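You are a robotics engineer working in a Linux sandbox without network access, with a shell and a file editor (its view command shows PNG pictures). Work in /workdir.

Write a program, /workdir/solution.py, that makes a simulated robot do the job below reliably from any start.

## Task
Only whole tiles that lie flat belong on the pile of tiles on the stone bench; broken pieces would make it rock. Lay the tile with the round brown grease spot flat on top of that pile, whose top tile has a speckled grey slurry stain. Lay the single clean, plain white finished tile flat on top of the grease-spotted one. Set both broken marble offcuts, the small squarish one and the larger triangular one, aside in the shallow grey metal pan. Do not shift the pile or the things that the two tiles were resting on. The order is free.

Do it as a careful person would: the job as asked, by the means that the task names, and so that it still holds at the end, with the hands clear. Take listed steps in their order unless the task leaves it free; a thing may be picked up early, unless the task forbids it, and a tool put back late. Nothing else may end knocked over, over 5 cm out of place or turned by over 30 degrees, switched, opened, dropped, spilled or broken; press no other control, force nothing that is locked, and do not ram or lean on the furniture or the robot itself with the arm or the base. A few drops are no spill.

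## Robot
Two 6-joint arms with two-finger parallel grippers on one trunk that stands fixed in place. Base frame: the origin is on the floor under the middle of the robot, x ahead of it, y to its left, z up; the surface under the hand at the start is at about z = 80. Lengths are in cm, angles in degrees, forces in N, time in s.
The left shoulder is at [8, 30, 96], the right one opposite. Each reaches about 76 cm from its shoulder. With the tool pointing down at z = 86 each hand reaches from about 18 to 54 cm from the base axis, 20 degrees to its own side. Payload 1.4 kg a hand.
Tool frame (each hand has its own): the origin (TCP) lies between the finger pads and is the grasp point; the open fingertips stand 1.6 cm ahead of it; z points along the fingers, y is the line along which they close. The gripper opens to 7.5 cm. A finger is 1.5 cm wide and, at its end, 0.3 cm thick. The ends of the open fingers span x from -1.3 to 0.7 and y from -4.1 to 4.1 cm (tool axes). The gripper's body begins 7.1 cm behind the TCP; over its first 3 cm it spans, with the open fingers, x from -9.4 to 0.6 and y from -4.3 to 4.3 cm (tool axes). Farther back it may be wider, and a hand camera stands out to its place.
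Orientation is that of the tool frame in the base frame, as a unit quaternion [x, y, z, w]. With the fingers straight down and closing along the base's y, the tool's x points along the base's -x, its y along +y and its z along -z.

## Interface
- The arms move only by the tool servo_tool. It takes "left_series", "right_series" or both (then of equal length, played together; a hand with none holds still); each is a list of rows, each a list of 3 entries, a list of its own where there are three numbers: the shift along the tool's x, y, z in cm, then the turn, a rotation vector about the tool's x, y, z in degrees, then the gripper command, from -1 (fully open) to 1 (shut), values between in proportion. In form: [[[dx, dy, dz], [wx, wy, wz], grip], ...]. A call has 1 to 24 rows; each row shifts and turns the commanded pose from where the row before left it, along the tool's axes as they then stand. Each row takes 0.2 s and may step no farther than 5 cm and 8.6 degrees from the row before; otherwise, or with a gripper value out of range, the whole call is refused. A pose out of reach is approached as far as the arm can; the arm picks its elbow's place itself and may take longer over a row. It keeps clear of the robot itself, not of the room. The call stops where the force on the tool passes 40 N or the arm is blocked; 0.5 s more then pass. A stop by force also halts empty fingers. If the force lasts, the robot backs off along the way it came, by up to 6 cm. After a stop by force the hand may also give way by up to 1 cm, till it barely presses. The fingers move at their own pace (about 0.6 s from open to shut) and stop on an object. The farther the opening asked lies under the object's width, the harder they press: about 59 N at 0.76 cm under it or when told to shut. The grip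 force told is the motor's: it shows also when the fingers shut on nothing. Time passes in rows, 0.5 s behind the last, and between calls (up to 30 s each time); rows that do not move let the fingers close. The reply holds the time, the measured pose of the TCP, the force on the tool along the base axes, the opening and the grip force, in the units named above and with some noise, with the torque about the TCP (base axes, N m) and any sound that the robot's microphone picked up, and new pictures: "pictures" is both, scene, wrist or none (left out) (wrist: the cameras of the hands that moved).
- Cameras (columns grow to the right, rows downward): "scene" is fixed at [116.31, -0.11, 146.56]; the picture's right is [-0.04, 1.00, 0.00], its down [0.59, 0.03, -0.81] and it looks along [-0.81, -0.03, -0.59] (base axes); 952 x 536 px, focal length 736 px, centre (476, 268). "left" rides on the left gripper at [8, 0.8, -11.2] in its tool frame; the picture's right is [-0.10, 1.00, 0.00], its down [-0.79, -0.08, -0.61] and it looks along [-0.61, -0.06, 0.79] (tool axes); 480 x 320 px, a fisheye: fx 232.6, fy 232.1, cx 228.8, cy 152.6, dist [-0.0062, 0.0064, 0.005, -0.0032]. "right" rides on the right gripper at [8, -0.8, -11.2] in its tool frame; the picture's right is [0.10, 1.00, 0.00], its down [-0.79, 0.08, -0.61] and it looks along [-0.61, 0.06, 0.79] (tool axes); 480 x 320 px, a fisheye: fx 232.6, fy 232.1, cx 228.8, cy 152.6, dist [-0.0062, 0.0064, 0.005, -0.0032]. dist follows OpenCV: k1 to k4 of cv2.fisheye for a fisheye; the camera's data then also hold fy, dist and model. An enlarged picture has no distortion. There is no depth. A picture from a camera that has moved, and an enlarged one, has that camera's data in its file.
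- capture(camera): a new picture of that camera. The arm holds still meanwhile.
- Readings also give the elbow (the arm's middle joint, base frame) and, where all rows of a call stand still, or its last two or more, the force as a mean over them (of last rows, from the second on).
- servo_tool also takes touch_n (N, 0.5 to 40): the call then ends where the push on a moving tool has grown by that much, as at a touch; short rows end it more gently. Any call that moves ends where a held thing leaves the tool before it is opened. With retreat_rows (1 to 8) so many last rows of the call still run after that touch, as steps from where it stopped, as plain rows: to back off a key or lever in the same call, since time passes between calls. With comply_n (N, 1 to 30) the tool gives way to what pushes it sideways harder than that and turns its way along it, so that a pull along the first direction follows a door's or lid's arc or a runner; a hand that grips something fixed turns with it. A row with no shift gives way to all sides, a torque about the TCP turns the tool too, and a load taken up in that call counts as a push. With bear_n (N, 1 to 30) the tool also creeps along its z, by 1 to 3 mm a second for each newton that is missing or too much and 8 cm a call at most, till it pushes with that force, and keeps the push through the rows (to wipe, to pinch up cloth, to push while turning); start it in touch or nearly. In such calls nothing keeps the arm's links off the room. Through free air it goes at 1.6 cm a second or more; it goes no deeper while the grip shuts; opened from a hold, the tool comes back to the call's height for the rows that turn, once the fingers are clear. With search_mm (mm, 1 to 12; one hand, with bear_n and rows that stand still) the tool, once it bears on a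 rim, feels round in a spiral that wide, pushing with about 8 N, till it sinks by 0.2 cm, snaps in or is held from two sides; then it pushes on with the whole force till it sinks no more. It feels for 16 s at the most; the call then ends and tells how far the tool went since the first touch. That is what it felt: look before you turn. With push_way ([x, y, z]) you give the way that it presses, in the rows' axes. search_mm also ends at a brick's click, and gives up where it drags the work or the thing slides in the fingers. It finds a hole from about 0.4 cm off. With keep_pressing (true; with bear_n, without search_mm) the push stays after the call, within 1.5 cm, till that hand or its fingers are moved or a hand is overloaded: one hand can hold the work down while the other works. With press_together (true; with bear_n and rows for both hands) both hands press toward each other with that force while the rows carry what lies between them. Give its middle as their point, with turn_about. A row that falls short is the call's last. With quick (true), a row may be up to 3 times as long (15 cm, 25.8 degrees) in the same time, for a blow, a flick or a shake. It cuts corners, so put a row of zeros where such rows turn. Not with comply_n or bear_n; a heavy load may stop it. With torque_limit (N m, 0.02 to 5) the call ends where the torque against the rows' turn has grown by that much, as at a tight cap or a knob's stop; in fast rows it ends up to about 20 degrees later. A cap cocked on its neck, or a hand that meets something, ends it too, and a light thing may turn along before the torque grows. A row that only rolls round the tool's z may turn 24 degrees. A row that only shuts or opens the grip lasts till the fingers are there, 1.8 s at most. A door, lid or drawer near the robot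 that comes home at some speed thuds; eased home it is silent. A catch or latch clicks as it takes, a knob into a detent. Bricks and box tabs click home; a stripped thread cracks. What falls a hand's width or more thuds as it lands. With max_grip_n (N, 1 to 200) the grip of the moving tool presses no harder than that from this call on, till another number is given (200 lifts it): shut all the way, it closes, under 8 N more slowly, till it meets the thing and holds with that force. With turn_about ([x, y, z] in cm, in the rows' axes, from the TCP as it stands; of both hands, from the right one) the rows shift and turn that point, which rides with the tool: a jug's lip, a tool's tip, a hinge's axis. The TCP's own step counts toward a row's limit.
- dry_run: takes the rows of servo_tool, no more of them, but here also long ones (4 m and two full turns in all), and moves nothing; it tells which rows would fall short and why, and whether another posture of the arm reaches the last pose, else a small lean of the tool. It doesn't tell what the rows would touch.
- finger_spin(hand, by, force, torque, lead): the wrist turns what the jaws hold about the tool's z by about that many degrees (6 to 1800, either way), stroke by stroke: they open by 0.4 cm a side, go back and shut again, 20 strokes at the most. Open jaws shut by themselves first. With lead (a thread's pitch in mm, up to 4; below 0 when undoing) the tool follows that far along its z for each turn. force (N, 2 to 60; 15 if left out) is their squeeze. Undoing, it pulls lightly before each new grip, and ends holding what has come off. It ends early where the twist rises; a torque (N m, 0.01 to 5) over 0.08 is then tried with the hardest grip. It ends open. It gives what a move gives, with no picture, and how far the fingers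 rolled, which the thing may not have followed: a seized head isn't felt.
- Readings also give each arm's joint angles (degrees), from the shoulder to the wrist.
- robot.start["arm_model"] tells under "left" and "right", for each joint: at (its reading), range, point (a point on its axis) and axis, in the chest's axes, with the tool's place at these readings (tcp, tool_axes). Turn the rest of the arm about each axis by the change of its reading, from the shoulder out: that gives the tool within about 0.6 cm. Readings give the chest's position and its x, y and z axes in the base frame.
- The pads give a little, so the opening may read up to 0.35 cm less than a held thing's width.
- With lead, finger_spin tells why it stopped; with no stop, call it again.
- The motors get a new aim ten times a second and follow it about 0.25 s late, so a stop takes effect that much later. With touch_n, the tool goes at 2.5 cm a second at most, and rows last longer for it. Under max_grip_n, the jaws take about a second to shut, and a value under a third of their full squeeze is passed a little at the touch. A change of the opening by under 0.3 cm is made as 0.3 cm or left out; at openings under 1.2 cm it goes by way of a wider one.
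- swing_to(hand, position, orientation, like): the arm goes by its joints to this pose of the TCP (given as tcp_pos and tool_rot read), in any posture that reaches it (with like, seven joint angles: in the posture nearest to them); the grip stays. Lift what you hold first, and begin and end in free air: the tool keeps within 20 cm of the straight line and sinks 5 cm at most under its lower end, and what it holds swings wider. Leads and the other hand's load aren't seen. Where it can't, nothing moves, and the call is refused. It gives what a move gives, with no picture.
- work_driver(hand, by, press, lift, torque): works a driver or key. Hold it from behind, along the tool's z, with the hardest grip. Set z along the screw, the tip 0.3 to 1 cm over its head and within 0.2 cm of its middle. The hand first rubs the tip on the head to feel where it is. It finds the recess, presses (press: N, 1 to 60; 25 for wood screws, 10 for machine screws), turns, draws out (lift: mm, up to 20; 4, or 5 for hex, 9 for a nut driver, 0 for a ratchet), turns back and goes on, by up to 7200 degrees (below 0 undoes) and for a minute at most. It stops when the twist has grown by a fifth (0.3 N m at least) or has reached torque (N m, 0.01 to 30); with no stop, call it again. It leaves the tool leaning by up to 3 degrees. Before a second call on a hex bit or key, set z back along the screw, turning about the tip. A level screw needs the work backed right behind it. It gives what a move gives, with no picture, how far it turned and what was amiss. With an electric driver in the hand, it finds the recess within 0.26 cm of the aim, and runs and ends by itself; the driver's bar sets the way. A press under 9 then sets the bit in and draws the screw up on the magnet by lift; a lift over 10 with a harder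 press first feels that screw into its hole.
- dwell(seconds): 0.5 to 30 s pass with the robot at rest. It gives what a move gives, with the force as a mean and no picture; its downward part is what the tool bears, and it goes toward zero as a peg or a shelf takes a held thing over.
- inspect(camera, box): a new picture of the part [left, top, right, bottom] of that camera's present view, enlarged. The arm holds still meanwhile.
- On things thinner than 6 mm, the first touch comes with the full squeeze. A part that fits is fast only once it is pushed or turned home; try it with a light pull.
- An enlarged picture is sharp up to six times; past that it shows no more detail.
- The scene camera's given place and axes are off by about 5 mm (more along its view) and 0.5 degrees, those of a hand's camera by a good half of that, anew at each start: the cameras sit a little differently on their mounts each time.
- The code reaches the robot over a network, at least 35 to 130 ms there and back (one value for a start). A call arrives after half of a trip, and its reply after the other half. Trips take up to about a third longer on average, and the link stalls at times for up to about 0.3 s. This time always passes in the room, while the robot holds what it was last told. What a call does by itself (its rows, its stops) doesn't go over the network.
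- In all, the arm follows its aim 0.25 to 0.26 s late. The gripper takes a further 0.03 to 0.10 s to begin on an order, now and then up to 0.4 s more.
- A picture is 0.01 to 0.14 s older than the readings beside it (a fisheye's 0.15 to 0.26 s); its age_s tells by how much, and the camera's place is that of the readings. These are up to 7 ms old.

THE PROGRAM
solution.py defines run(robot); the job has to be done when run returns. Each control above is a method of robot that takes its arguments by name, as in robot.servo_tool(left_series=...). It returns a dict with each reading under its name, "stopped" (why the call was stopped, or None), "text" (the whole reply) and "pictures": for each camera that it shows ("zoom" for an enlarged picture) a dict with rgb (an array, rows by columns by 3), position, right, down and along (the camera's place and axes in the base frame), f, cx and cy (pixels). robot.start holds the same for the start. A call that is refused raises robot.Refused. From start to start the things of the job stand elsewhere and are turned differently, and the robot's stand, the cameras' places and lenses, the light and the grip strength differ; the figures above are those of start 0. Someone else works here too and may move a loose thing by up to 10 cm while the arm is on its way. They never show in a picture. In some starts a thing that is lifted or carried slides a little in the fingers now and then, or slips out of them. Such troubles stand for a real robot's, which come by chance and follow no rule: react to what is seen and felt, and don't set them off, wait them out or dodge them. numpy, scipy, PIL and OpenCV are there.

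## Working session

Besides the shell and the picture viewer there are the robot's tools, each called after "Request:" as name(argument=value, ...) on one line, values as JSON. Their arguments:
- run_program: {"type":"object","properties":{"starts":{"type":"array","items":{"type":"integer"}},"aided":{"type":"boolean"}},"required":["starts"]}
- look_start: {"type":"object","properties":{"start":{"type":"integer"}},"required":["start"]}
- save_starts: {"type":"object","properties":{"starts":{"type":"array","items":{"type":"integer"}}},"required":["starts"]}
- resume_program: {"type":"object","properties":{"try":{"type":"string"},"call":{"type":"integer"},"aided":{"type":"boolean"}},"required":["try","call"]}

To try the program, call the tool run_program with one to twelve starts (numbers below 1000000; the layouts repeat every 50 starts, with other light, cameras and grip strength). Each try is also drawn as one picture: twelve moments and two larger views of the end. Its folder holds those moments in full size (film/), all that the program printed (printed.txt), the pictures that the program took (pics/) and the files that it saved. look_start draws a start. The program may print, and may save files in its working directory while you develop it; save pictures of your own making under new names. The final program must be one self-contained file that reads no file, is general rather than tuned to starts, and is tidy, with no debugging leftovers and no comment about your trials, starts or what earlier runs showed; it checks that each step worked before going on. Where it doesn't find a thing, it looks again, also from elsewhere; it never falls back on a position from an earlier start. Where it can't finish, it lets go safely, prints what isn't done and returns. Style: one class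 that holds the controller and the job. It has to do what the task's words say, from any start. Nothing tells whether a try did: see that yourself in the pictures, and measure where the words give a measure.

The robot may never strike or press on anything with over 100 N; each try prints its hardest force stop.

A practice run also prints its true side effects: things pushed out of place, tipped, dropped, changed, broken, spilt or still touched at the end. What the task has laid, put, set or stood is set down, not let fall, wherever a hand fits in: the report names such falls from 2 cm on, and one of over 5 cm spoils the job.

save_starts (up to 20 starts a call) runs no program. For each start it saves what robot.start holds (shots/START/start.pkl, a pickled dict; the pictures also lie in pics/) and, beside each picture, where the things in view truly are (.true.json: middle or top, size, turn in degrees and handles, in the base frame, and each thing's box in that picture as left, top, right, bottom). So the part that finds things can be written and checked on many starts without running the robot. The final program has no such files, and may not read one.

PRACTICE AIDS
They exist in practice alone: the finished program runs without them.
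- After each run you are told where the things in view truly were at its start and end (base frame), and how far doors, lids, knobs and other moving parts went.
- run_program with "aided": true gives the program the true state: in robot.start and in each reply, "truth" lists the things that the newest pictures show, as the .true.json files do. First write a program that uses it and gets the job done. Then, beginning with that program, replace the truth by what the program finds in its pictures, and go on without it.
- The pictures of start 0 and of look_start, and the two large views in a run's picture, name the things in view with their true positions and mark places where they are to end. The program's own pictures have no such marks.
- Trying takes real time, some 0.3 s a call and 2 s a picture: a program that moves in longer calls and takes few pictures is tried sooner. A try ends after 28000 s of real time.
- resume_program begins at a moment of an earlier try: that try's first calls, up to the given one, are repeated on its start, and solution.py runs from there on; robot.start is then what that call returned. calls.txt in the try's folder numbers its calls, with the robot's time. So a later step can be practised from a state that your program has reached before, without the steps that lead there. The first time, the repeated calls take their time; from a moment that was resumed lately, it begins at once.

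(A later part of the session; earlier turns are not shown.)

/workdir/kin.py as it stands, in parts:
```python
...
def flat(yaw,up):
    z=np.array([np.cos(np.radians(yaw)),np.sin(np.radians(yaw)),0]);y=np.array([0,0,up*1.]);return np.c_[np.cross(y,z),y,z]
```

```bash
cd /workdir/runs/003_start0; ls . pics film; grep -v '^\(left\|right\|chest\)_\? \?[a-z]*[:_ ]' printed.txt | cut -c1-200 | head -34; cat calls.txt | tail -5 | cut -c1-300
```

```text
.:
calls.txt
film
film.png
pics
printed.txt
solution.py

film:
00_0s.png
01_5s.png
02_5s.png
03_11s.png
04_11s.png
05_16s.png
06_16s.png
07_21s.png
08_21s.png
09_24s.png
10_24s.png
11_27s.png

pics:
000_left.json
000_left.png
000_right.json
000_right.png
000_scene.json
000_scene.png
035_right.json
035_right.png
035_scene.json
035_scene.png
036_zoom.json
036_zoom.png
037_zoom.json
037_zoom.png
039_zoom.json
039_zoom.png
041_zoom.json
041_zoom.png
/workdir/runs/003_start0 True ['Refused', 'start']
zero 0.8 [39.89, -29.91, 88.47] [ -0.9 179.7  -0.7] [0.4, 26.8, 0.0, 93.2, 59.6, 90.4, -0.3] [-0.2, 0.1, 0.0] 7.49 None
zero 1.5 [39.89, -29.91, 88.47] [ -0.9 179.7  -0.7] [0.4, 26.8, 0.0, 93.2, 59.6, 90.4, -0.3] [0.1, 0.3, 0.2] 7.49 None
up10 3.1 [39.75, -29.83, 98.15] [   1.3 -179.8    0.7] [0.5, 24.9, 0.0, 73.8, 81.5, 90.4, -0.3] [-5.7, -0.1, -3.1] 7.49 None
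t: 3.1
zero 3.9 [39.8, -29.83, 98.21] [   1.3 -179.9    0.7] [0.5, 24.9, 0.0, 73.7, 81.5, 90.4, -0.3] [-0.9, -1.1, -2.4] 7.49 None
zero 4.6 [39.8, -29.83, 98.21] [   1.3 -179.9    0.7] [0.5, 24.9, 0.0, 73.6, 81.5, 90.4, -0.3] [-1.7, -1.1, -2.5] 7.49 None
fwd.2 5.4 [39.81, -29.85, 98.22] [   1.1 -179.9    0.7] [0.5, 24.9, 0.0, 73.6, 81.6, 90.4, -0.2] [-5.9, 0.9, -3.4] 7.49 None
fwd.2 6.1 [40.08, -29.87, 98.67] [ -1.1 179.4  -0.5] [0.4, 24.9, 0.0, 72.5, 82.0, 90.4, -0.3] [-6.9, 0.0, -2.8] 7.49 None
fwd.2 6.9 [40.26, -29.8, 98.67] [ -1.1 179.2  -0.7] [0.5, 25.3, 0.0, 71.9, 82.0, 90.4, -0.2] [-8.0, -0.5, -3.6] 7.49 None
fwd.2 7.6 [40.48, -29.81, 98.7] [ -1.1 179.1  -0.7] [0.5, 25.8, 0.0, 71.1, 82.2, 90.4, -0.2] [-8.7, -0.4, -3.6] 7.49 None
fwd.2 8.4 [40.7, -29.8, 98.76] [ -1.1 179.2  -0.7] [0.5, 26.4, 0.0, 70.1, 82.7, 90.4, -0.2] [-5.7, 0.2, -2.3] 7.49 None
fwd.2 9.1 [40.97, -29.8, 98.76] [ -1.1 179.2  -0.7] [0.5, 27.1, 0.0, 69.0, 83.1, 90.4, -0.2] [-4.4, -1.7, -2.5] 7.49 None
back.2 9.9 [40.94, -29.8, 98.71] [ -1.1 179.3  -0.7] [0.5, 27.1, 0.0, 69.2, 83.0, 90.4, -0.2] [2.7, -0.4, 1.8] 7.49 None
back.2 10.7 [40.66, -29.85, 98.39] [   1.1 -180.     0.7] [0.5, 27.1, 0.0, 70.0, 82.9, 90.4, -0.2] [4.3, 0.5, 1.1] 7.49 None
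back.2 11.4 [40.42, -29.82, 98.15] [   1.1 -179.4    0.7] [0.5, 27.0, 0.0, 70.9, 82.7, 90.4, -0.2] [5.2, -0.3, 1.4] 7.49 None
back.2 12.2 [40.32, -29.85, 98.23] [   1.1 -179.5    0.5] [0.5, 26.6, 0.0, 71.2, 82.6, 90.4, -0.2] [5.2, 0.1, 2.0] 7.49 None
back.2 12.9 [40.1, -29.86, 98.23] [   1.1 -179.5    0.5] [0.4, 26.0, 0.0, 72.0, 82.4, 90.4, -0.2] [4.8, 0.2, 1.7] 7.49 None
back.2 13.7 [39.78, -29.89, 98.17] [   0.9 -179.5    0.5] [0.4, 25.2, 0.0, 73.4, 81.8, 90.4, -0.2] [6.3, -0.4, 2.4] 7.49 None
dn.3 14.4 [39.81, -29.9, 97.92] [   0.9 -179.5    0.5] [0.4, 25.2, 0.0, 74.0, 81.3, 90.4, -0.2] [4.5, -0.5, 1.8] 7.49 None
dn.3 15.2 [39.81, -29.88, 97.59] [   0.9 -179.5    0.5] [0.4, 25.1, 0.0, 74.8, 80.5, 90.4, -0.2] [4.8, 0.1, 1.1] 7.49 None
dn.3 15.9 [39.8, -29.87, 97.34] [   0.9 -179.5    0.5] [0.4, 25.1, 0.0, 75.5, 79.9, 90.4, -0.2] [5.4, 0.1, 0.8] 7.49 None
dn.3 16.7 [39.78, -29.87, 96.98] [   0.9 -179.5    0.5] [0.4, 25.0, 0.0, 76.3, 79.2, 90.4, -0.2] [5.1, 0.5, 1.3] 7.49 None
dn.3 17.5 [39.77, -29.93, 96.67] [   0.9 -179.5    0.5] [0.3, 25.0, 0.0, 77.2, 78.3, 90.4, -0.2] [4.8, -0.6, 1.8] 7.49 None
left.3 18.2 [39.77, -29.76, 96.68] [   0.9 -179.5    0.5] [0.6, 25.0, 0.0, 77.2, 78.3, 90.4, 0.0] [3.4, -1.1, 0.5] 7.49 None
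left.3 19.0 [39.72, -29.5, 96.66] [   1.1 -179.5    0.5] [1.0, 24.9, 0.0, 77.3, 78.3, 90.4, 0.4] [1.3, -0.9, -1.1] 7.49 None
left.3 19.7 [39.69, -29.12, 96.67] [   1.1 -179.5    0.5] [1.6, 24.8, 0.0, 77.3, 78.3, 90.4, 0.9] [1.5, -0.6, -0.6] 7.49 None
left.3 20.5 [39.68, -28.82, 96.69] [   1.1 -179.5    0.5] [2.0, 24.8, 0.0, 77.3, 78.3, 90.4, 1.4] [1.9, -0.7, -1.0] 7.49 None
left.3 21.2 [39.72, -28.51, 96.65] [   1.1 -179.5    0.5] [2.5, 24.8, 0.0, 77.3, 78.2, 90.4, 1.8] [3.1, -0.3, 0.9] 7.49 None
swing 22.8 [52.32, 0.01, 104.51] [-88.1  24.3 -23.2] [27.6, 21.0, 0.0, 121.5, -51.8, 57.9, -89.7] [4.9, 1.6, -0.2] 7.49 None
t: 22.8
zero 23.6 [52.28, -0.0, 104.44] [-88.2  24.4 -23.1] [27.7, 21.0, 0.0, 121.7, -51.8, 58.0, -89.7] [2.8, 2.6, -1.1] 7.49 None
zero 24.4 [52.28, -0.0, 104.44] [-88.2  24.4 -23.1] [27.7, 21.0, 0.0, 121.7, -51.8, 58.0, -89.7] [3.5, 1.8, -1.1] 7.49 None
2.73 times; it has an f, cx and cy of its own {'position': array([ 1.1631e+02, -1.1000e-01,  1.4656e+02]), 'right': array([-0.0425,  0.9991,  0.    ]), 'down': array([ 0.587 ,  0.025 , -0.8092]), 'alo
33 24.5 s inspect
34 25.5 s servo_tool
35 25.5 s inspect
36 26.7 s servo_tool
37 26.7 s inspect
```

```bash
cd /workdir/runs/003_start0/pics; python3 -c "
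import cv2,numpy as np
a=cv2.imread('036_zoom.png');b=cv2.imread('041_zoom.png');c=cv2.imread('035_right.png');d=cv2.imread('037_zoom.png')
bot=np.zeros((480,1904,3),np.uint8);bot[:,:720]=cv2.resize(c,None,fx=1.5,fy=1.5);bot[:,720:1200]=d
cv2.imwrite('/workdir/v/a.png',np.vstack([np.hstack([a,b]),bot]))
"; cat 037_zoom.json 035_right.json
```

```text
{"position": [53.57, -13.65, 105.3], "right": [0.0682, -0.0531, -0.9963], "down": [-0.9894, -0.1321, -0.0606], "along": [-0.1284, 0.9898, -0.0616], "f": 395.2, "cx": 212.6, "cy": 267.8, "age_s": 0.247}{"position": [53.57, -13.65, 105.3], "right": [0.0682, -0.0531, -0.9963], "down": [-0.9894, -0.1321, -0.0606], "along": [-0.1284, 0.9898, -0.0616], "f": 232.6, "cx": 228.8, "cy": 152.6, "fy": 232.1, "dist": [-0.0062, 0.0064, 0.005, -0.0032], "model": "fisheye", "age_s": 0.253}
```

View /workdir/v/a.png

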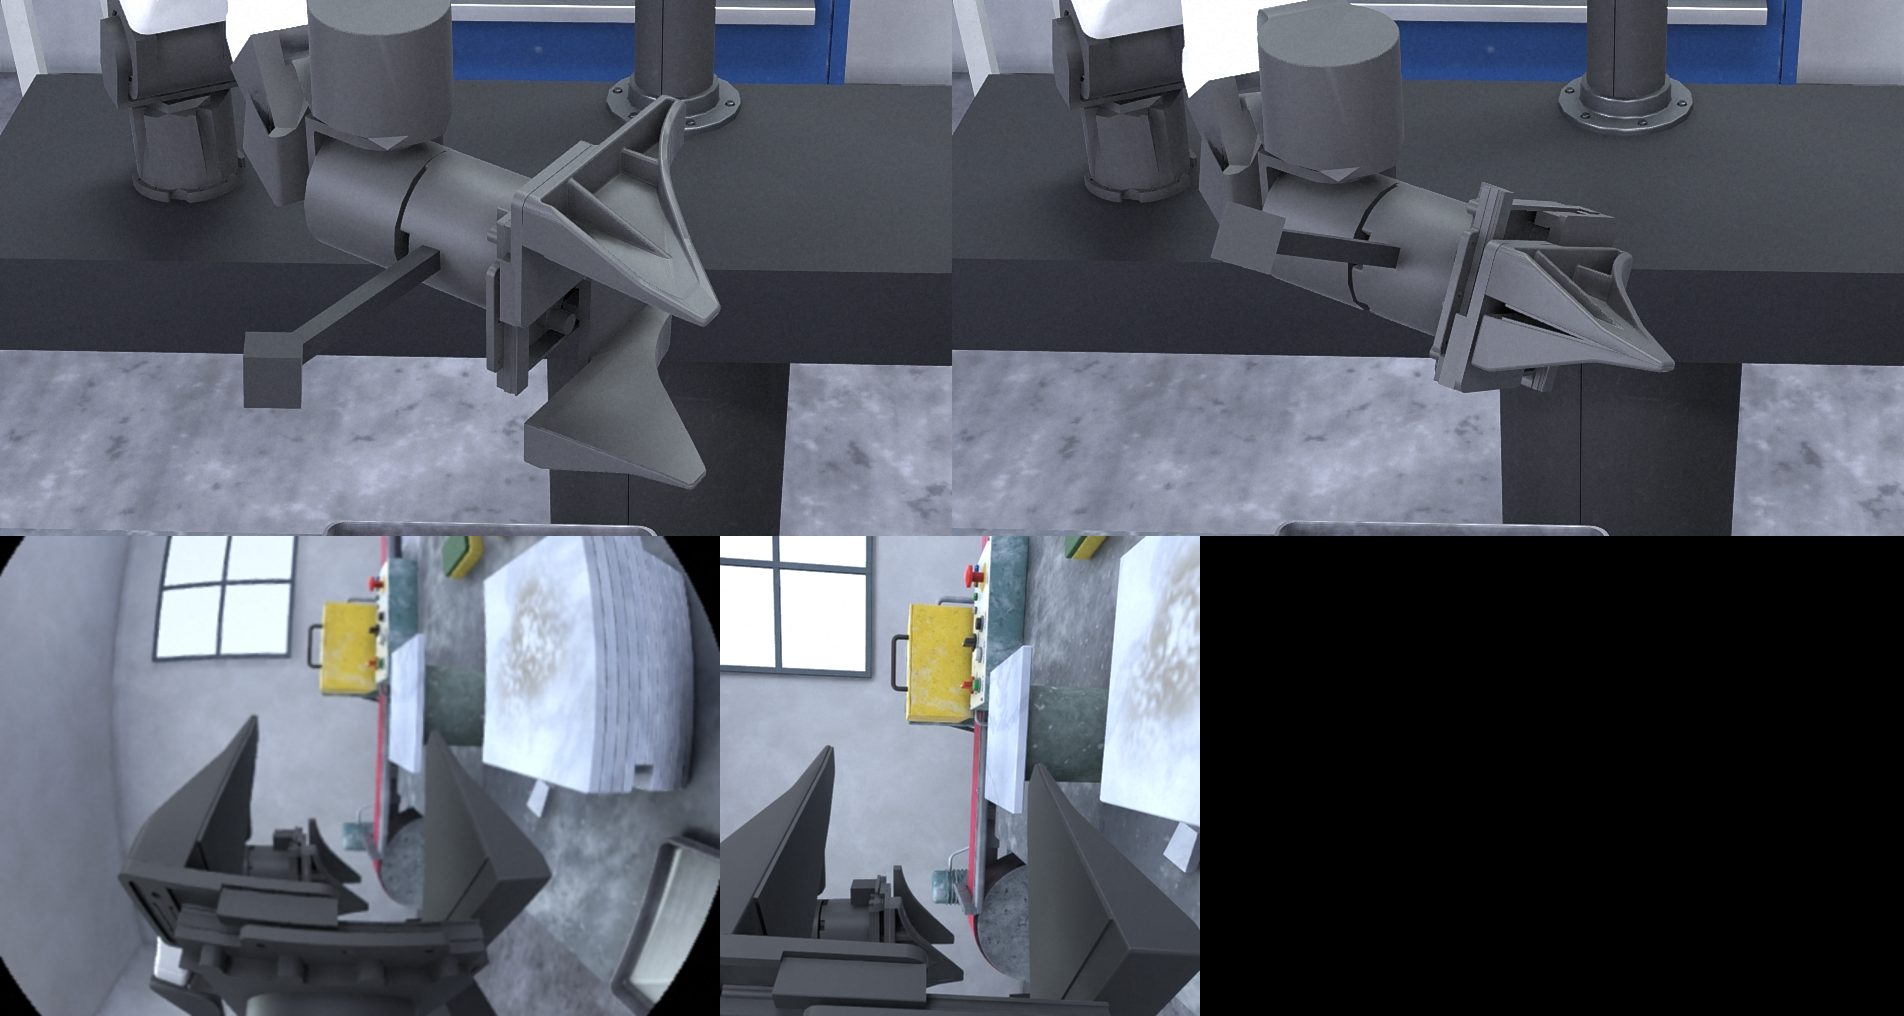

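```bash
cd /workdir; cat > dev.py <<'E'
import numpy as np, json, cv2, pickle, glob, os
from scipy.spatial.transform import Rotation as Rot
from scipy.optimize import least_squares
from scipy.ndimage import map_coordinates, gaussian_filter
from kin import *
def down(yaw,tilt=0,tdir=0):
    R=Rot.from_euler('z',yaw,degrees=True).as_matrix()@np.diag([-1.,1,-1])
    ax=np.array([np.sin(np.radians(tdir)),-np.cos(np.radians(tdir)),0])
    return Rot.from_rotvec(ax*np.radians(tilt)).as_matrix()@R
def load(path):
    c=json.load(open(path+'.json'));c={k:(np.array(v) if isinstance(v,list) else v) for k,v in c.items()}
    c['rgb']=cv2.imread(path+'.png')[:,:,::-1].copy();return c
def camR(c): return Rot.from_matrix(np.c_[c['right'],c['down'],c['along']]).as_matrix()
def projc(c,q):
    if 'dist' in c:
        r=np.hypot(q[...,0],q[...,1])+1e-9;th=np.arctan2(r,q[...,2]);k=c['dist']
        td=th*(1+k[0]*th**2+k[1]*th**4+k[2]*th**6+k[3]*th**8)
        return np.stack([c['f']*td*q[...,0]/r+c['cx'],c['fy']*td*q[...,1]/r+c['cy']],-1)
    z=np.maximum(q[...,2],1e-3)
    return np.stack([c['f']*q[...,0]/z+c['cx'],c['f']*q[...,1]/z+c['cy']],-1)
def proj(c,P,p=None,R=None):
    p=c['position'] if p is None else p;R=camR(c) if R is None else R
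    return projc(c,(np.asarray(P,float)-p)@R)
def box_edges(t,cam):
    sx,sy,sz=np.array(t['size'])/2;R=Rot.from_euler('z',t['yaw'],degrees=True).as_matrix();c=np.array(t['centre'])
    C=[c+R@np.array([a*sx,b*sy,0]) for a,b in((1,1),(-1,1),(-1,-1),(1,-1))];up=np.array([0,0,sz]);E=[]
    for i in range(4):
        a,b=C[i],C[(i+1)%4];n=(a+b)/2-c
        side=(cam-(a+b)/2)@n>0; top=cam[2]>c[2]+sz; bot=cam[2]<c[2]-sz
        if side!=top: E.append((a+up,b+up))
        if side!=bot and not t['name'].startswith('slurry'): E.append((a-up,b-up))
    return E
def fit_cam(c,E,p=None,R=None,rad=(14,8,4,3,2),mask=None):
    p=c['position'].copy() if p is None else p;R=camR(c) if R is None else R
    g=gaussian_filter(c['rgb'].astype(float).mean(2),.7);H,W=g.shape
    P=np.concatenate([a+np.linspace(.06,.94,24)[:,None]*(b-a) for a,b in E]);D=np.concatenate([np.tile((b-a)/np.linalg.norm(b-a),(24,1)) for a,b in E])
    for r in rad:
        u=proj(c,P,p,R);t=proj(c,P+.01*D,p,R)-u;n=np.c_[-t[:,1],t[:,0]];n/=np.linalg.norm(n,axis=1)[:,None]
        s=np.arange(-r,r+.01,.25);X=u[:,None]+s[None,:,None]*n[:,None]
        v=lambda X:map_coordinates(g,[X[...,1],X[...,0]],order=1,mode='nearest')
        a,b=v(X+.7*n[:,None]),v(X-.7*n[:,None]);G=np.abs(a-b)*(np.maximum(a,b)>120)
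        k=G.argmax(1);w=G.max(1);ok=(w>8)&(u[:,0]>3)&(u[:,0]<W-3)&(u[:,1]>3)&(u[:,1]<H-3)
        if mask is not None: ok&=mask[np.clip(u[:,1].astype(int),0,H-1),np.clip(u[:,0].astype(int),0,W-1)]
        q=u+s[k][:,None]*n
        f=lambda x:((proj(c,P[ok],p+x[:3],Rot.from_rotvec(x[3:]/20).as_matrix()@R)-q[ok])*n[ok]).sum(1)
        o=least_squares(f,np.zeros(6),loss='cauchy',f_scale=max(.4,r/5));x=o.x
        p=p+x[:3];R=Rot.from_rotvec(x[3:]/20).as_matrix()@R
    return p,R,(np.abs(o.fun)<.6).sum(),ok.sum()
def draw(c,E,p=None,R=None,k=2,im=None,col=(0,0,255)):
    if im is None: im=cv2.resize(c['rgb'][:,:,::-1],None,fx=k,fy=k,interpolation=cv2.INTER_CUBIC)
    for a,b in E:
        u=proj(c,a+np.linspace(0,1,12)[:,None]*(b-a),p,R)
        cv2.polylines(im,[np.clip((u+.5)*k*16-8,-1e6,1e6).astype(np.int32)],False,col,1,cv2.LINE_AA,4)
    return im
E
cat > solution.py <<'E'
import sys;sys.path.insert(0,'/workdir')
from dev import *
def zoom(robot,p,w=200):
    c=robot.start['pictures']['scene'];u,v=proj(c,p)
    v0=max(0,v-w*.28)
    return robot.inspect(camera='scene',box=[int(u-w/2),int(v0),int(u+w/2),int(v0+w*.563)])
def run(robot):
    log=[]
    def go(h,p,R,pic=True):
        try: r=robot.swing_to(hand=h,position=list(map(float,p)),orientation=Rot.from_matrix(R).as_quat().tolist())
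        except robot.Refused as e: print(h,p,e);return
        robot.dwell(seconds=.6)
        r=robot.capture(camera=h);q=robot.dwell(seconds=.5)
        log.append((h,r['pictures'][h],{k:v for k,v in q.items() if k.startswith(h)}))
    robot.servo_tool(right_series=[[[0,0,-2],[0,0,0],-1]]*6,left_series=[[[0,0,-2],[0,0,0],-1]]*6)
    for h,s in(('right',1),('left',-1)):
        go(h,[42,-12*s,106],down(20*s,25,20*s))
        go(h,[46,-2*s+4,108],down(30*s,35,30*s))
        go(h,[46,-2*s+4,108],down(70*s,35,30*s))
        go(h,[48,-2*s+4,104],flat(40*s,-1))
        go(h,[48,-2*s+4,104],flat(10*s,-1))
        go(h,[44,-4*s,100],flat(30*s,-1))
        go(h,[46,-2*s+4,108],down(30*s,35,30*s))
        go(h,[48,-2*s+4,104],flat(40*s,1))
        go(h,[48,-2*s+4,104],flat(10*s,1))
        go(h,[44,-4*s,100],flat(30*s,1))
        go(h,[46,-2*s+4,108],down(30*s,35,30*s))
        go(h,[36,-34*s,104],down(0,20,0))
    c=robot.start['pictures']['scene'];p=np.array([54,-20,108.]);d=c['position']-p;d/=np.linalg.norm(d)
    z=np.cross([0,0,1],d);z/=np.linalg.norm(z)
    for R in (np.c_[np.cross(-d,z),-d,z],np.c_[d,np.cross(z,d),z]):
        go('right',p,R);r=zoom(robot,p-z*9,340);log.append(('z',r['pictures']['zoom'],log[-1][2]))
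    pickle.dump((log,robot.start['truth']),open('log.pkl','wb'))
E
```

```text
(no output)
```

Request:
run_program(starts=[0,50], aided=true)

```text
start 0: the program ran to its end; ended at 76 s after 92 calls; force stops 0; side effects: none; picture: runs/004_start0/film.png
truly, at the start (base frame, cm): grease-spotted tile middle [58.5, -15.2, 87.5], turned 90.0 degrees; slurry-stained tile middle [59.0, 5.0, 90.5], turned 90.0 degrees; finished tile middle [56.4, 27.5, 93.0], turned 90.0 degrees; marble offcut middle [47.3, 15.8, 80.5], turned 153.0 degrees; settling pan middle [42.0, -9.0, 81.1], turned 180.0 degrees; marble offcut middle [49.1, -35.7, 80.5], turned 98.0 degrees; drying rack middle [59.0, -20.0, 83.5], turned 90.0 degrees; spare polishing wheel middle [56.5, 27.9, 86.2], turned 90.0 degrees; batch card middle [68.0, -53.0, 80.1], turned -90.0 degrees; raw tile middle [59.0, 5.0, 88.5], turned 90.0 degrees; raw tile middle [59.0, 5.0, 89.5], turned 90.0 degrees; raw tile middle [59.0, 5.0, 87.5], turned 90.0 degrees; raw tile middle [59.0, 5.0, 84.5], turned 90.0 degrees; raw tile middle [59.0, 5.0, 83.5], turned 90.0 degrees; raw tile middle [59.0, 5.0, 82.5], turned 90.0 degrees; raw tile middle [59.0, 5.0, 81.5], turned 90.0 degrees
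truly, at the end (base frame, cm): grease-spotted tile middle [58.5, -15.2, 87.5], turned 90.0 degrees; slurry-stained tile middle [59.0, 5.0, 90.5], turned 90.0 degrees; finished tile middle [56.4, 27.5, 93.0], turned 90.0 degrees; marble offcut middle [47.3, 15.8, 80.5], turned 153.0 degrees; settling pan middle [42.0, -9.0, 81.1], turned 180.0 degrees; marble offcut middle [49.1, -35.7, 80.5], turned 98.0 degrees; spare polishing wheel middle [56.5, 27.9, 86.2], turned 90.0 degrees; drying rack middle [59.0, -20.0, 83.5], turned 90.0 degrees; raw tile middle [59.0, 5.0, 89.5], turned 90.0 degrees; raw tile middle [59.0, 5.0, 88.5], turned 90.0 degrees; raw tile middle [59.0, 5.0, 87.5], turned 90.0 degrees; raw tile middle [60.5, 5.0, 86.5], turned 90.0 degrees; raw tile middle [59.0, 5.0, 84.5], turned 90.0 degrees; raw tile middle [60.5, 5.0, 85.5], turned 90.0 degrees; raw tile middle [59.0, 5.0, 83.5], turned 90.0 degrees; raw tile middle [59.0, 5.0, 82.5], turned 90.0 degrees
right [46, 2, 108] it found no way there; nothing moved
right [46, 2, 108] it found no way there; nothing moved
right [46, 2, 108] it found no way there; nothing moved
right [ 54. -20. 108.] it found no way there; nothing moved
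right [ 54. -20. 108.] it found no way there; nothing moved

start 50: the program ran to its end; ended at 83 s after 95 calls; force stops 0; side effects: none; picture: runs/004_start50/film.png
truly, at the start (base frame, cm): grease-spotted tile middle [58.5, -15.2, 87.5], turned 90.0 degrees; slurry-stained tile middle [59.0, 5.0, 90.5], turned 90.0 degrees; finished tile middle [56.4, 27.5, 93.0], turned 90.0 degrees; marble offcut middle [47.3, 15.8, 80.5], turned 153.0 degrees; settling pan middle [42.0, -9.0, 81.1], turned 180.0 degrees; marble offcut middle [49.1, -35.7, 80.5], turned 98.0 degrees; drying rack middle [59.0, -20.0, 83.5], turned 90.0 degrees; spare polishing wheel middle [56.5, 27.9, 86.2], turned 90.0 degrees; batch card middle [68.0, -53.0, 80.1], turned -90.0 degrees; raw tile middle [59.0, 5.0, 88.5], turned 90.0 degrees; raw tile middle [59.0, 5.0, 89.5], turned 90.0 degrees; raw tile middle [59.0, 5.0, 87.5], turned 90.0 degrees; raw tile middle [59.0, 5.0, 84.5], turned 90.0 degrees; raw tile middle [59.0, 5.0, 83.5], turned 90.0 degrees; raw tile middle [59.0, 5.0, 82.5], turned 90.0 degrees; raw tile middle [59.0, 5.0, 81.5], turned 90.0 degrees
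truly, at the end (base frame, cm): grease-spotted tile middle [58.5, -15.2, 87.5], turned 90.0 degrees; slurry-stained tile middle [59.0, 5.0, 90.5], turned 90.0 degrees; finished tile middle [56.4, 27.5, 93.0], turned 90.0 degrees; marble offcut middle [47.3, 15.8, 80.5], turned 153.0 degrees; settling pan middle [42.0, -9.0, 81.1], turned 180.0 degrees; marble offcut middle [49.1, -35.7, 80.5], turned 98.0 degrees; drying rack middle [59.0, -20.0, 83.5], turned 90.0 degrees; spare polishing wheel middle [56.5, 27.9, 86.2], turned 90.0 degrees; raw tile middle [59.0, 5.0, 89.5], turned 90.0 degrees; raw tile middle [59.0, 5.0, 88.5], turned 90.0 degrees; raw tile middle [59.0, 5.0, 87.5], turned 90.0 degrees; raw tile middle [60.5, 5.0, 86.5], turned 90.0 degrees; raw tile middle [60.5, 5.0, 85.5], turned 90.0 degrees; raw tile middle [59.0, 5.0, 84.5], turned 90.0 degrees; raw tile middle [59.0, 5.0, 83.5], turned 90.0 degrees; spanner middle [76.5, -15.0, 80.4], turned 94.0 degrees
right [46, 2, 108] it found no way there; nothing moved
right [46, 2, 108] it found no way there; nothing moved
right [46, 2, 108] it found no way there; nothing moved
right [ 54. -20. 108.] it found no way there; nothing moved
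```

```bash
cd /workdir; cat >> dev.py <<'E'
def truth_things(s):
    return json.load(open(f'/workdir/shots/{s%50}/pics/000_scene.true.json'))['things']
def finger_mask(c):
    g=cv2.GaussianBlur(c['rgb'].mean(2),(0,0),1); return cv2.erode((g>55).astype(np.uint8),np.ones((3,3)))>-1
def best_fit(c,E,span=5):
    best=None;R0=camR(c)
    g=gaussian_filter(c['rgb'].astype(float).mean(2),1.5);gy,gx=np.gradient(g);H,W=g.shape
    P=np.concatenate([a+np.linspace(.06,.94,12)[:,None]*(b-a) for a,b in E]);D=np.concatenate([np.tile((b-a)/np.linalg.norm(b-a),(12,1)) for a,b in E])
    out=[]
    a=np.arange(-span-2,span+2.1,1.)
    for w in np.stack(np.meshgrid(a,a,a[::2]),-1).reshape(-1,3):
        R=R0@Rot.from_rotvec(w,degrees=True).as_matrix()
        u=proj(c,P,None,R);t=proj(c,P+.01*D,None,R)-u;n=np.c_[-t[:,1],t[:,0]];n/=np.linalg.norm(n,axis=1)[:,None]
        ok=(u[:,0]>1)&(u[:,0]<W-2)&(u[:,1]>1)&(u[:,1]<H-2);i=u[ok].round().astype(int)
        out.append((np.minimum(np.abs(gx[i[:,1],i[:,0]]*n[ok,0]+gy[i[:,1],i[:,0]]*n[ok,1]),10).sum(),R))
    out.sort(key=lambda x:-x[0])
    fits=[fit_cam(c,E,None,R,rad=(8,5,3,2,2)) for _,R in out[:8]]
    return max(fits,key=lambda f:f[2])
E
cat > t2.py <<'E'
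from dev import *
import sys
np.set_printoptions(precision=1,suppress=True,linewidth=170)
ims=[]
for run in sys.argv[1:]:
  log,T=pickle.load(open(f'runs/{run}/log.pkl','rb'))
  T=[t for t in truth_things(int(run.split('start')[1])) if t['name'].endswith(' tile') and t['name']!='raw tile']
  for h,c,r in log:
    if h=='z':continue
    E=sum([box_edges(t,c['position']) for t in T],[])
    p,R,n,m=best_fit(c,E)
    dR=R@camR(c).T;tcp=np.array(r[h+'_tcp_pos']);dt=p+dR@(tcp-c['position'])-tcp
    Rt=Rot.from_quat(r[h+'_tool_rot']).as_matrix();w=Rot.from_matrix(dR).as_rotvec(degrees=True)
    print(h[0],np.array(r[h+'_joint angles'])[[0,1,3,4,5,6]].round(),'dtcp',dt,'rot',w,'tool',w@Rt,n,m)
    if len(ims)<12: ims.append(draw(c,E,p,R,k=1,im=draw(c,E,k=1,col=(0,255,0))))
cv2.imwrite('v/a.png',np.vstack([np.hstack(ims[i:i+4]) for i in (0,4,8)]))
E
python3 t2.py 004_start0 004_start50
```

```text
r [27. 19. 66. 72. 92.  6.] dtcp [-1.7 -0.  -0.8] rot [-1.7 -0.2 -0.5] tool [ 1.7  0.5 -0.2] 160 199
r [ 44.  45.  22.  79.  98. -29.] dtcp [-1.7 -0.4 -1.1] rot [-3.2 -0.6 -1.5] tool [ 1.9  3.  -0.5] 99 131
r [ 43.  18. 128. -56.  93. -90.] dtcp [-0.  -0.2 -1.3] rot [-3.6  1.2 -0.2] tool [-3.2  0.3 -2.1] 109 134
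r [ 53.  27. 114. -52. 133. -90.] dtcp [ 0.1 -0.  -1.5] rot [-3.4 -0.8  0.2] tool [ 0.1 -0.2 -3.5] 114 137
r [ 45.  17. 145. -71. 106. -90.] dtcp [ 0.2 -0.2 -1.2] rot [-3.8  1.2  1.3] tool [-3.  -1.3 -2.7] 112 157
r [ 29.  19. 127. -56.  79.  90.] dtcp [-0.5 -0.  -1.4] rot [-1.7  1.6 -0.3] tool [ 2.3 -0.3 -0.3] 81 112
r [ 43.  18. 128. -56. 123.  90.] dtcp [-1.2 -3.  -4.2] rot [ 0.9 -7.3  6.7] tool [-7.4  6.6 -0.5] 66 104
r [ 28.  15. 147. -72.  88.  90.] dtcp [-33.  -24.4  -8.7] rot [  2.6 -11.3  22.6] tool [-11.1  22.5  -3.7] 131 203
r [-8. -0. 92. 69. 88. -7.] dtcp [-2.9  0.2  0.1] rot [-0.1  0.2 -1.2] tool [0.5 0.2 1.1] 150 198
l [27. 18. 66. 71. 93.  6.] dtcp [-1.2 -0.6 -0.2] rot [ 0.2 -3.1 -2. ] tool [-0.3 -2.8  2.4] 156 226
l [31. 25. 54. 66. 91.  1.] dtcp [-0.8 -0.3 -0.4] rot [ 0.3 -3.7 -2.4] tool [-0.3 -3.1  3.2] 120 172
l [ 35.  24.  59.  63.  93. -36.] dtcp [-1.2 -0.6  0.7] rot [ 0.9 -2.2 -0.9] tool [-1.8 -0.4  1.8] 114 134
l [ 18.  14. 134. -58.  68.  90.] dtcp [ 0.1 -0.2  0. ] rot [ 2.3 -2.5 -0.8] tool [0.4 0.8 3.4] 86 112
l [ 32.  10. 140. -59. 112.  90.] dtcp [-0.6  0.5  0.5] rot [ 1.5 -1.2 -1.1] tool [0.9 1.1 1.7] 75 87
l [ 28.  14. 147. -72.  89.  90.] dtcp [-4.7 -1.8 -1.9] rot [ 3.4 -8.7  5.7] tool [ 5.8 -5.7  7.3] 77 107
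l [31. 25. 54. 65. 91.  1.] dtcp [-0.8 -0.5 -0.5] rot [ 0.2 -3.7 -2.9] tool [ 0.  -3.1  3.5] 113 171
l [ 32.  10. 140. -59.  82. -90.] dtcp [1.9 5.8 0.5] rot [-4.2  1.  -6.8] tool [-1.8 -6.9 -3.8] 89 124
l [ 46.  17. 130. -57. 125. -90.] dtcp [-11.7 -48.8 -14.4] rot [ 12.9 -22.3  79. ] tool [-19.9  78.9  16.8] 84 142
l [ 45.  16. 145. -71. 105. -90.] dtcp [-1.3 -0.8 -1.3] rot [ 1.6 -6.7 -1. ] tool [-5.  -1.   4.8] 52 103
l [31. 26. 53. 66. 91.  0.] dtcp [-0.9 -0.5 -0.5] rot [ 0.3 -3.9 -2.8] tool [-0.2 -3.3  3.6] 117 169
l [-8. -0. 91. 69. 88. -7.] dtcp [-1.5 -0.  -0.1] rot [ 0.5 -3.4 -1.7] tool [ 0.1 -3.4  1.8] 170 210
r [27. 20. 65. 72. 93.  6.] dtcp [-1.8  0.  -1. ] rot [-1.6 -0.1 -0.8] tool [1.7 0.5 0.1] 168 206
r [ 43.  45.  24.  78.  97. -29.] dtcp [-1.2 -0.4 -1.2] rot [-2.9  0.1 -1.4] tool [ 1.1  3.  -0.2] 109 137
r [ 43.  18. 128. -56.  94. -90.] dtcp [ 0.1 -0.  -1.3] rot [-3.2  1.1 -0.5] tool [-2.9  0.5 -1.8] 107 134
r [ 53.  27. 114. -51. 133. -90.] dtcp [ 0.2 -0.  -1.6] rot [-2.9 -0.9  0.2] tool [ 0.4 -0.2 -3. ] 110 145
r [ 45.  17. 145. -71. 105. -90.] dtcp [-0.5  0.1 -1.2] rot [-3.6  0.7 -0.4] tool [-2.4  0.4 -2.8] 114 161
r [ 30.  19. 127. -56.  80.  90.] dtcp [-0.4  0.3 -1.5] rot [-1.5  1.4 -0.4] tool [ 2.1 -0.4 -0.3] 72 110
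r [ 43.  18. 128. -56. 123.  90.] dtcp [-1.3 -1.1 -1.5] rot [2.6 1.3 0.3] tool [0.9 0.3 2.8] 69 89
r [ 28.  15. 147. -72.  88.  90.] dtcp [-16.6 -21.2  -7.7] rot [-4.6 -9.7 18.4] tool [-6.2 18.3 -9. ] 61 92
r [-8. -0. 92. 69. 87. -7.] dtcp [-2.8  0.4 -0.2] rot [ 0.3  0.4 -1.6] tool [0.2 0.4 1.6] 152 196
l [27. 18. 65. 72. 93.  6.] dtcp [-1.3 -0.3 -0.4] rot [-0.2 -3.3 -1.5] tool [-0.2 -3.1  1.8] 170 226
l [31. 25. 54. 66. 91.  1.] dtcp [-1.1 -0.2 -0.5] rot [ 0.1 -3.7 -1.6] tool [-0.7 -3.2  2.4] 124 172
l [ 35.  24.  59.  63.  93. -35.] dtcp [-1.1 -0.4  0.7] rot [ 0.7 -1.8 -0.5] tool [-1.5 -0.3  1.2] 111 140
l [ 17.  14. 134. -58.  68.  90.] dtcp [-0.1 -0.5 -0.1] rot [ 1.6 -2.3 -0.7] tool [0.8 0.6 2.7] 91 120
l [ 32.  10. 140. -59. 112.  90.] dtcp [-1.2  0.3  0.2] rot [ 0.2 -1.8 -0.7] tool [1.7 0.7 0.5] 64 80
l [ 29.  15. 147. -72.  89.  90.] dtcp [-4.5 -1.8 -2.2] rot [ 1.8 -8.1  5.5] tool [ 6.1 -5.5  5.6] 87 100
l [31. 25. 54. 65. 90.  1.] dtcp [-1.1 -0.2 -0.5] rot [-0.  -3.6 -1.8] tool [-0.4 -3.1  2.5] 119 175
l [ 32.  10. 140. -59.  82. -90.] dtcp [2.2 5.7 0.5] rot [-4.4  1.5 -7.1] tool [-1.6 -7.1 -4.2] 83 128
l [ 46.  16. 130. -57. 126. -90.] dtcp [-43.9 -21.7 -24.5] rot [  5.  -32.3  42.9] tool [-31.1  42.7  10.6] 60 107
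l [ 45.  16. 145. -71. 106. -90.] dtcp [-0.7 -0.5  1.3] rot [ 4.3 -1.2 -1.8] tool [ 1.1 -1.7  4.4] 53 107
l [31. 26. 54. 66. 91.  1.] dtcp [-1.2 -0.4 -0.5] rot [ 0.1 -3.7 -2. ] tool [-0.4 -3.2  2.8] 122 169
l [-8. -0. 91. 69. 88. -7.] dtcp [-1.8  0.2 -0.3] rot [ 0.2 -3.7 -1.3] tool [ 0.3 -3.7  1.2] 169 214
r [  2.   3. 129. -43.  50. -63.] dtcp [ 0.8 -0.2 -1. ] rot [-0.2  2.6 -0. ] tool [-1.8  1.   1.6] 176 187
```

View /workdir/v/a.png

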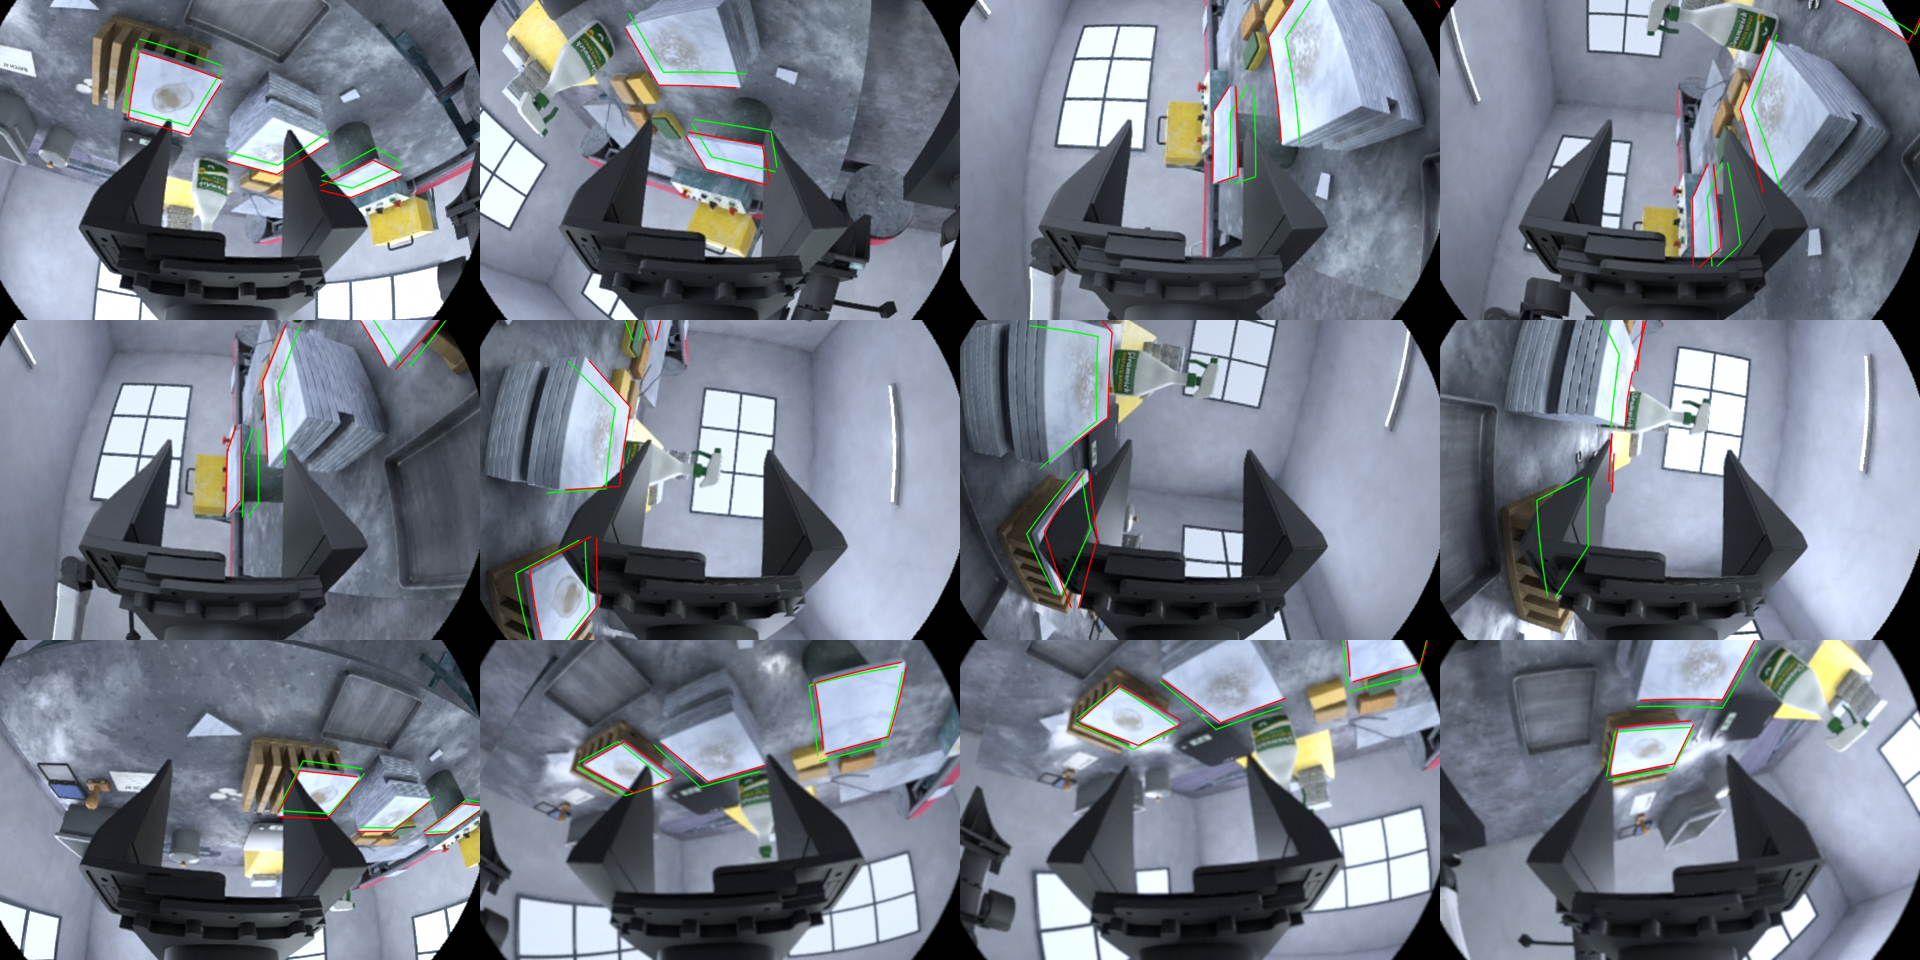

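```bash
cd /workdir; cat > t3.py <<'E'
from dev import *
import sys
np.set_printoptions(precision=2,suppress=True,linewidth=170)
for run in sys.argv[1:]:
  s=int(run.split('start')[1])
  log,T=pickle.load(open(f'runs/{run}/log.pkl','rb'))
  T=[t for t in truth_things(s) if t['name'].endswith(' tile') and t['name']!='raw tile']
  st=pickle.load(open(f'shots/{s%50}/start.pkl','rb'))
  for hand in('right','left'):
    A=Arm(st['arm_model'][hand]);D=[]
    for h,c,r in log:
      if h!=hand:continue
      E=sum([box_edges(t,c['position']) for t in T],[])
      p,R,n,m=best_fit(c,E)
      dR=R@camR(c).T;tcp=np.array(r[h+'_tcp_pos']);dt=p+dR@(tcp-c['position'])-tcp
      if np.linalg.norm(dt)>3.2 or n<100: continue
      D.append((np.array(r[h+'_joint angles'])[[0,1,3,4,5,6]],dt,dR,tcp,Rot.from_quat(r[h+'_tool_rot']).as_matrix()))
    print('fk vs read',np.array([A.fk(d[0])[0]-d[3] for d in D]).round(2).tolist()[:4])
    def f(x):
      o=[]
      for q,dt,dR,_,_ in D:
        p0,R0=A.fk(q);p1,R1=A.fk(q+x[:6])
        o+=list(p1+R1@x[6:9]-p0-dt)+list(Rot.from_matrix(R1@R0.T@dR.T).as_rotvec(degrees=True)*.4)
      return np.r_[o,x[6:9]*.7]
    o=least_squares(f,np.zeros(9));print(run,hand,o.x);print(o.fun[:-3].reshape(-1,6)/[1,1,1,.4,.4,.4])
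E
python3 t3.py 004_start0 004_start50
python3 -c "
from dev import *
log,T=pickle.load(open('runs/004_start50/log.pkl','rb'))
print([l[0] for l in log][-5:])
"
```

```text
fk vs read [[-0.01, -0.01, -0.04], [-0.0, 0.02, -0.05], [-0.0, 0.07, 0.03], [0.01, -0.03, -0.06]]
004_start0 right [ 0.27 -0.56  0.23  2.86  0.25 -0.81  0.47  0.48  0.14]
[[-0.05 -0.23  0.52  0.08  2.21  1.41]
 [ 0.19 -0.1  -0.01  1.29  0.16  0.25]
 [-0.1  -0.45  0.59  0.59  2.11 -0.23]
 [-0.04 -0.2  -0.04  1.27  0.09 -1.27]
 [ 1.12  0.48 -0.41 -0.04  2.31  2.2 ]]
fk vs read [[0.03, 0.04, -0.01], [-0.02, 0.01, 0.02], [-0.04, -0.01, 0.05], [0.0, -0.03, 0.06]]
004_start0 left [ 2.05 -3.13  5.53 -4.94  1.4  -1.06  0.67  0.23 -0.34]
[[ 0.11  0.23 -0.08  0.12  0.07 -0.39]
 [-0.29 -0.16  0.36 -0.1   0.61  0.35]
 [ 0.48  0.35 -0.49 -0.95 -0.77 -1.21]
 [-0.24  0.02  0.44 -0.05  0.63  0.82]
 [-0.15  0.06  0.51 -0.16  0.86  0.76]
 [ 0.73 -0.31 -0.71  1.54  1.04 -0.74]]
fk vs read [[-0.06, 0.02, -0.04], [0.01, -0.03, -0.01], [0.01, 0.02, 0.08], [0.01, 0.04, 0.01]]
004_start50 right [ 0.71  0.06 -0.13  2.43  1.02 -0.14  0.63  0.36  0.19]
[[ 0.22 -0.18  0.43 -0.39  1.76  1.26]
 [-0.06 -0.33  0.33  0.55  0.97  1.62]
 [ 0.2  -0.11 -0.02  1.47  0.51  0.12]
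 [-0.34 -0.33  0.57  0.86  2.24 -0.52]
 [ 0.69 -0.38 -0.03  1.76  0.84  0.08]
 [ 1.27  0.11 -0.29 -0.94  2.07  2.09]
 [-0.42  0.32 -0.49 -0.02 -0.37 -0.3 ]]
fk vs read [[-0.03, -0.04, -0.0], [-0.0, -0.05, 0.04], [0.01, 0.01, -0.02], [-0.02, -0.03, 0.01]]
004_start50 left [ 2.2  -3.69  6.26 -5.17  1.62 -0.23  0.8   0.44 -0.31]
[[ 0.04  0.23  0.04  0.31  0.23 -0.15]
 [-0.11 -0.05  0.38 -0.27  0.76  0.16]
 [ 0.28  0.34 -0.5  -1.   -1.18 -0.96]
 [-0.2  -0.07  0.36 -0.17  0.6   0.35]
 [-0.05  0.13  0.42 -0.27  0.72  0.61]
 [ 0.71 -0.45 -0.67  1.75  1.28 -0.5 ]]
['left', 'left', 'right', 'z', 'z']
```

```bash
cd /workdir; python3 -c "
from dev import *
log,T=pickle.load(open('runs/004_start50/log.pkl','rb'))
out=[]
for h,c,r in log[-2:]:
    p=np.array(r['right_tcp_pos']);R=Rot.from_quat(r['right_tool_rot']).as_matrix()
    print(R.T@(c['position']-p))
    out.append(c['rgb'][:,:,::-1])
cv2.imwrite('v/a.png',out[-1])
print(c['f'])
"
```

```text
[  0.07958519 -68.12790416   1.00146919]
[  0.07958519 -68.12790416   1.00146919]
1633.6
```

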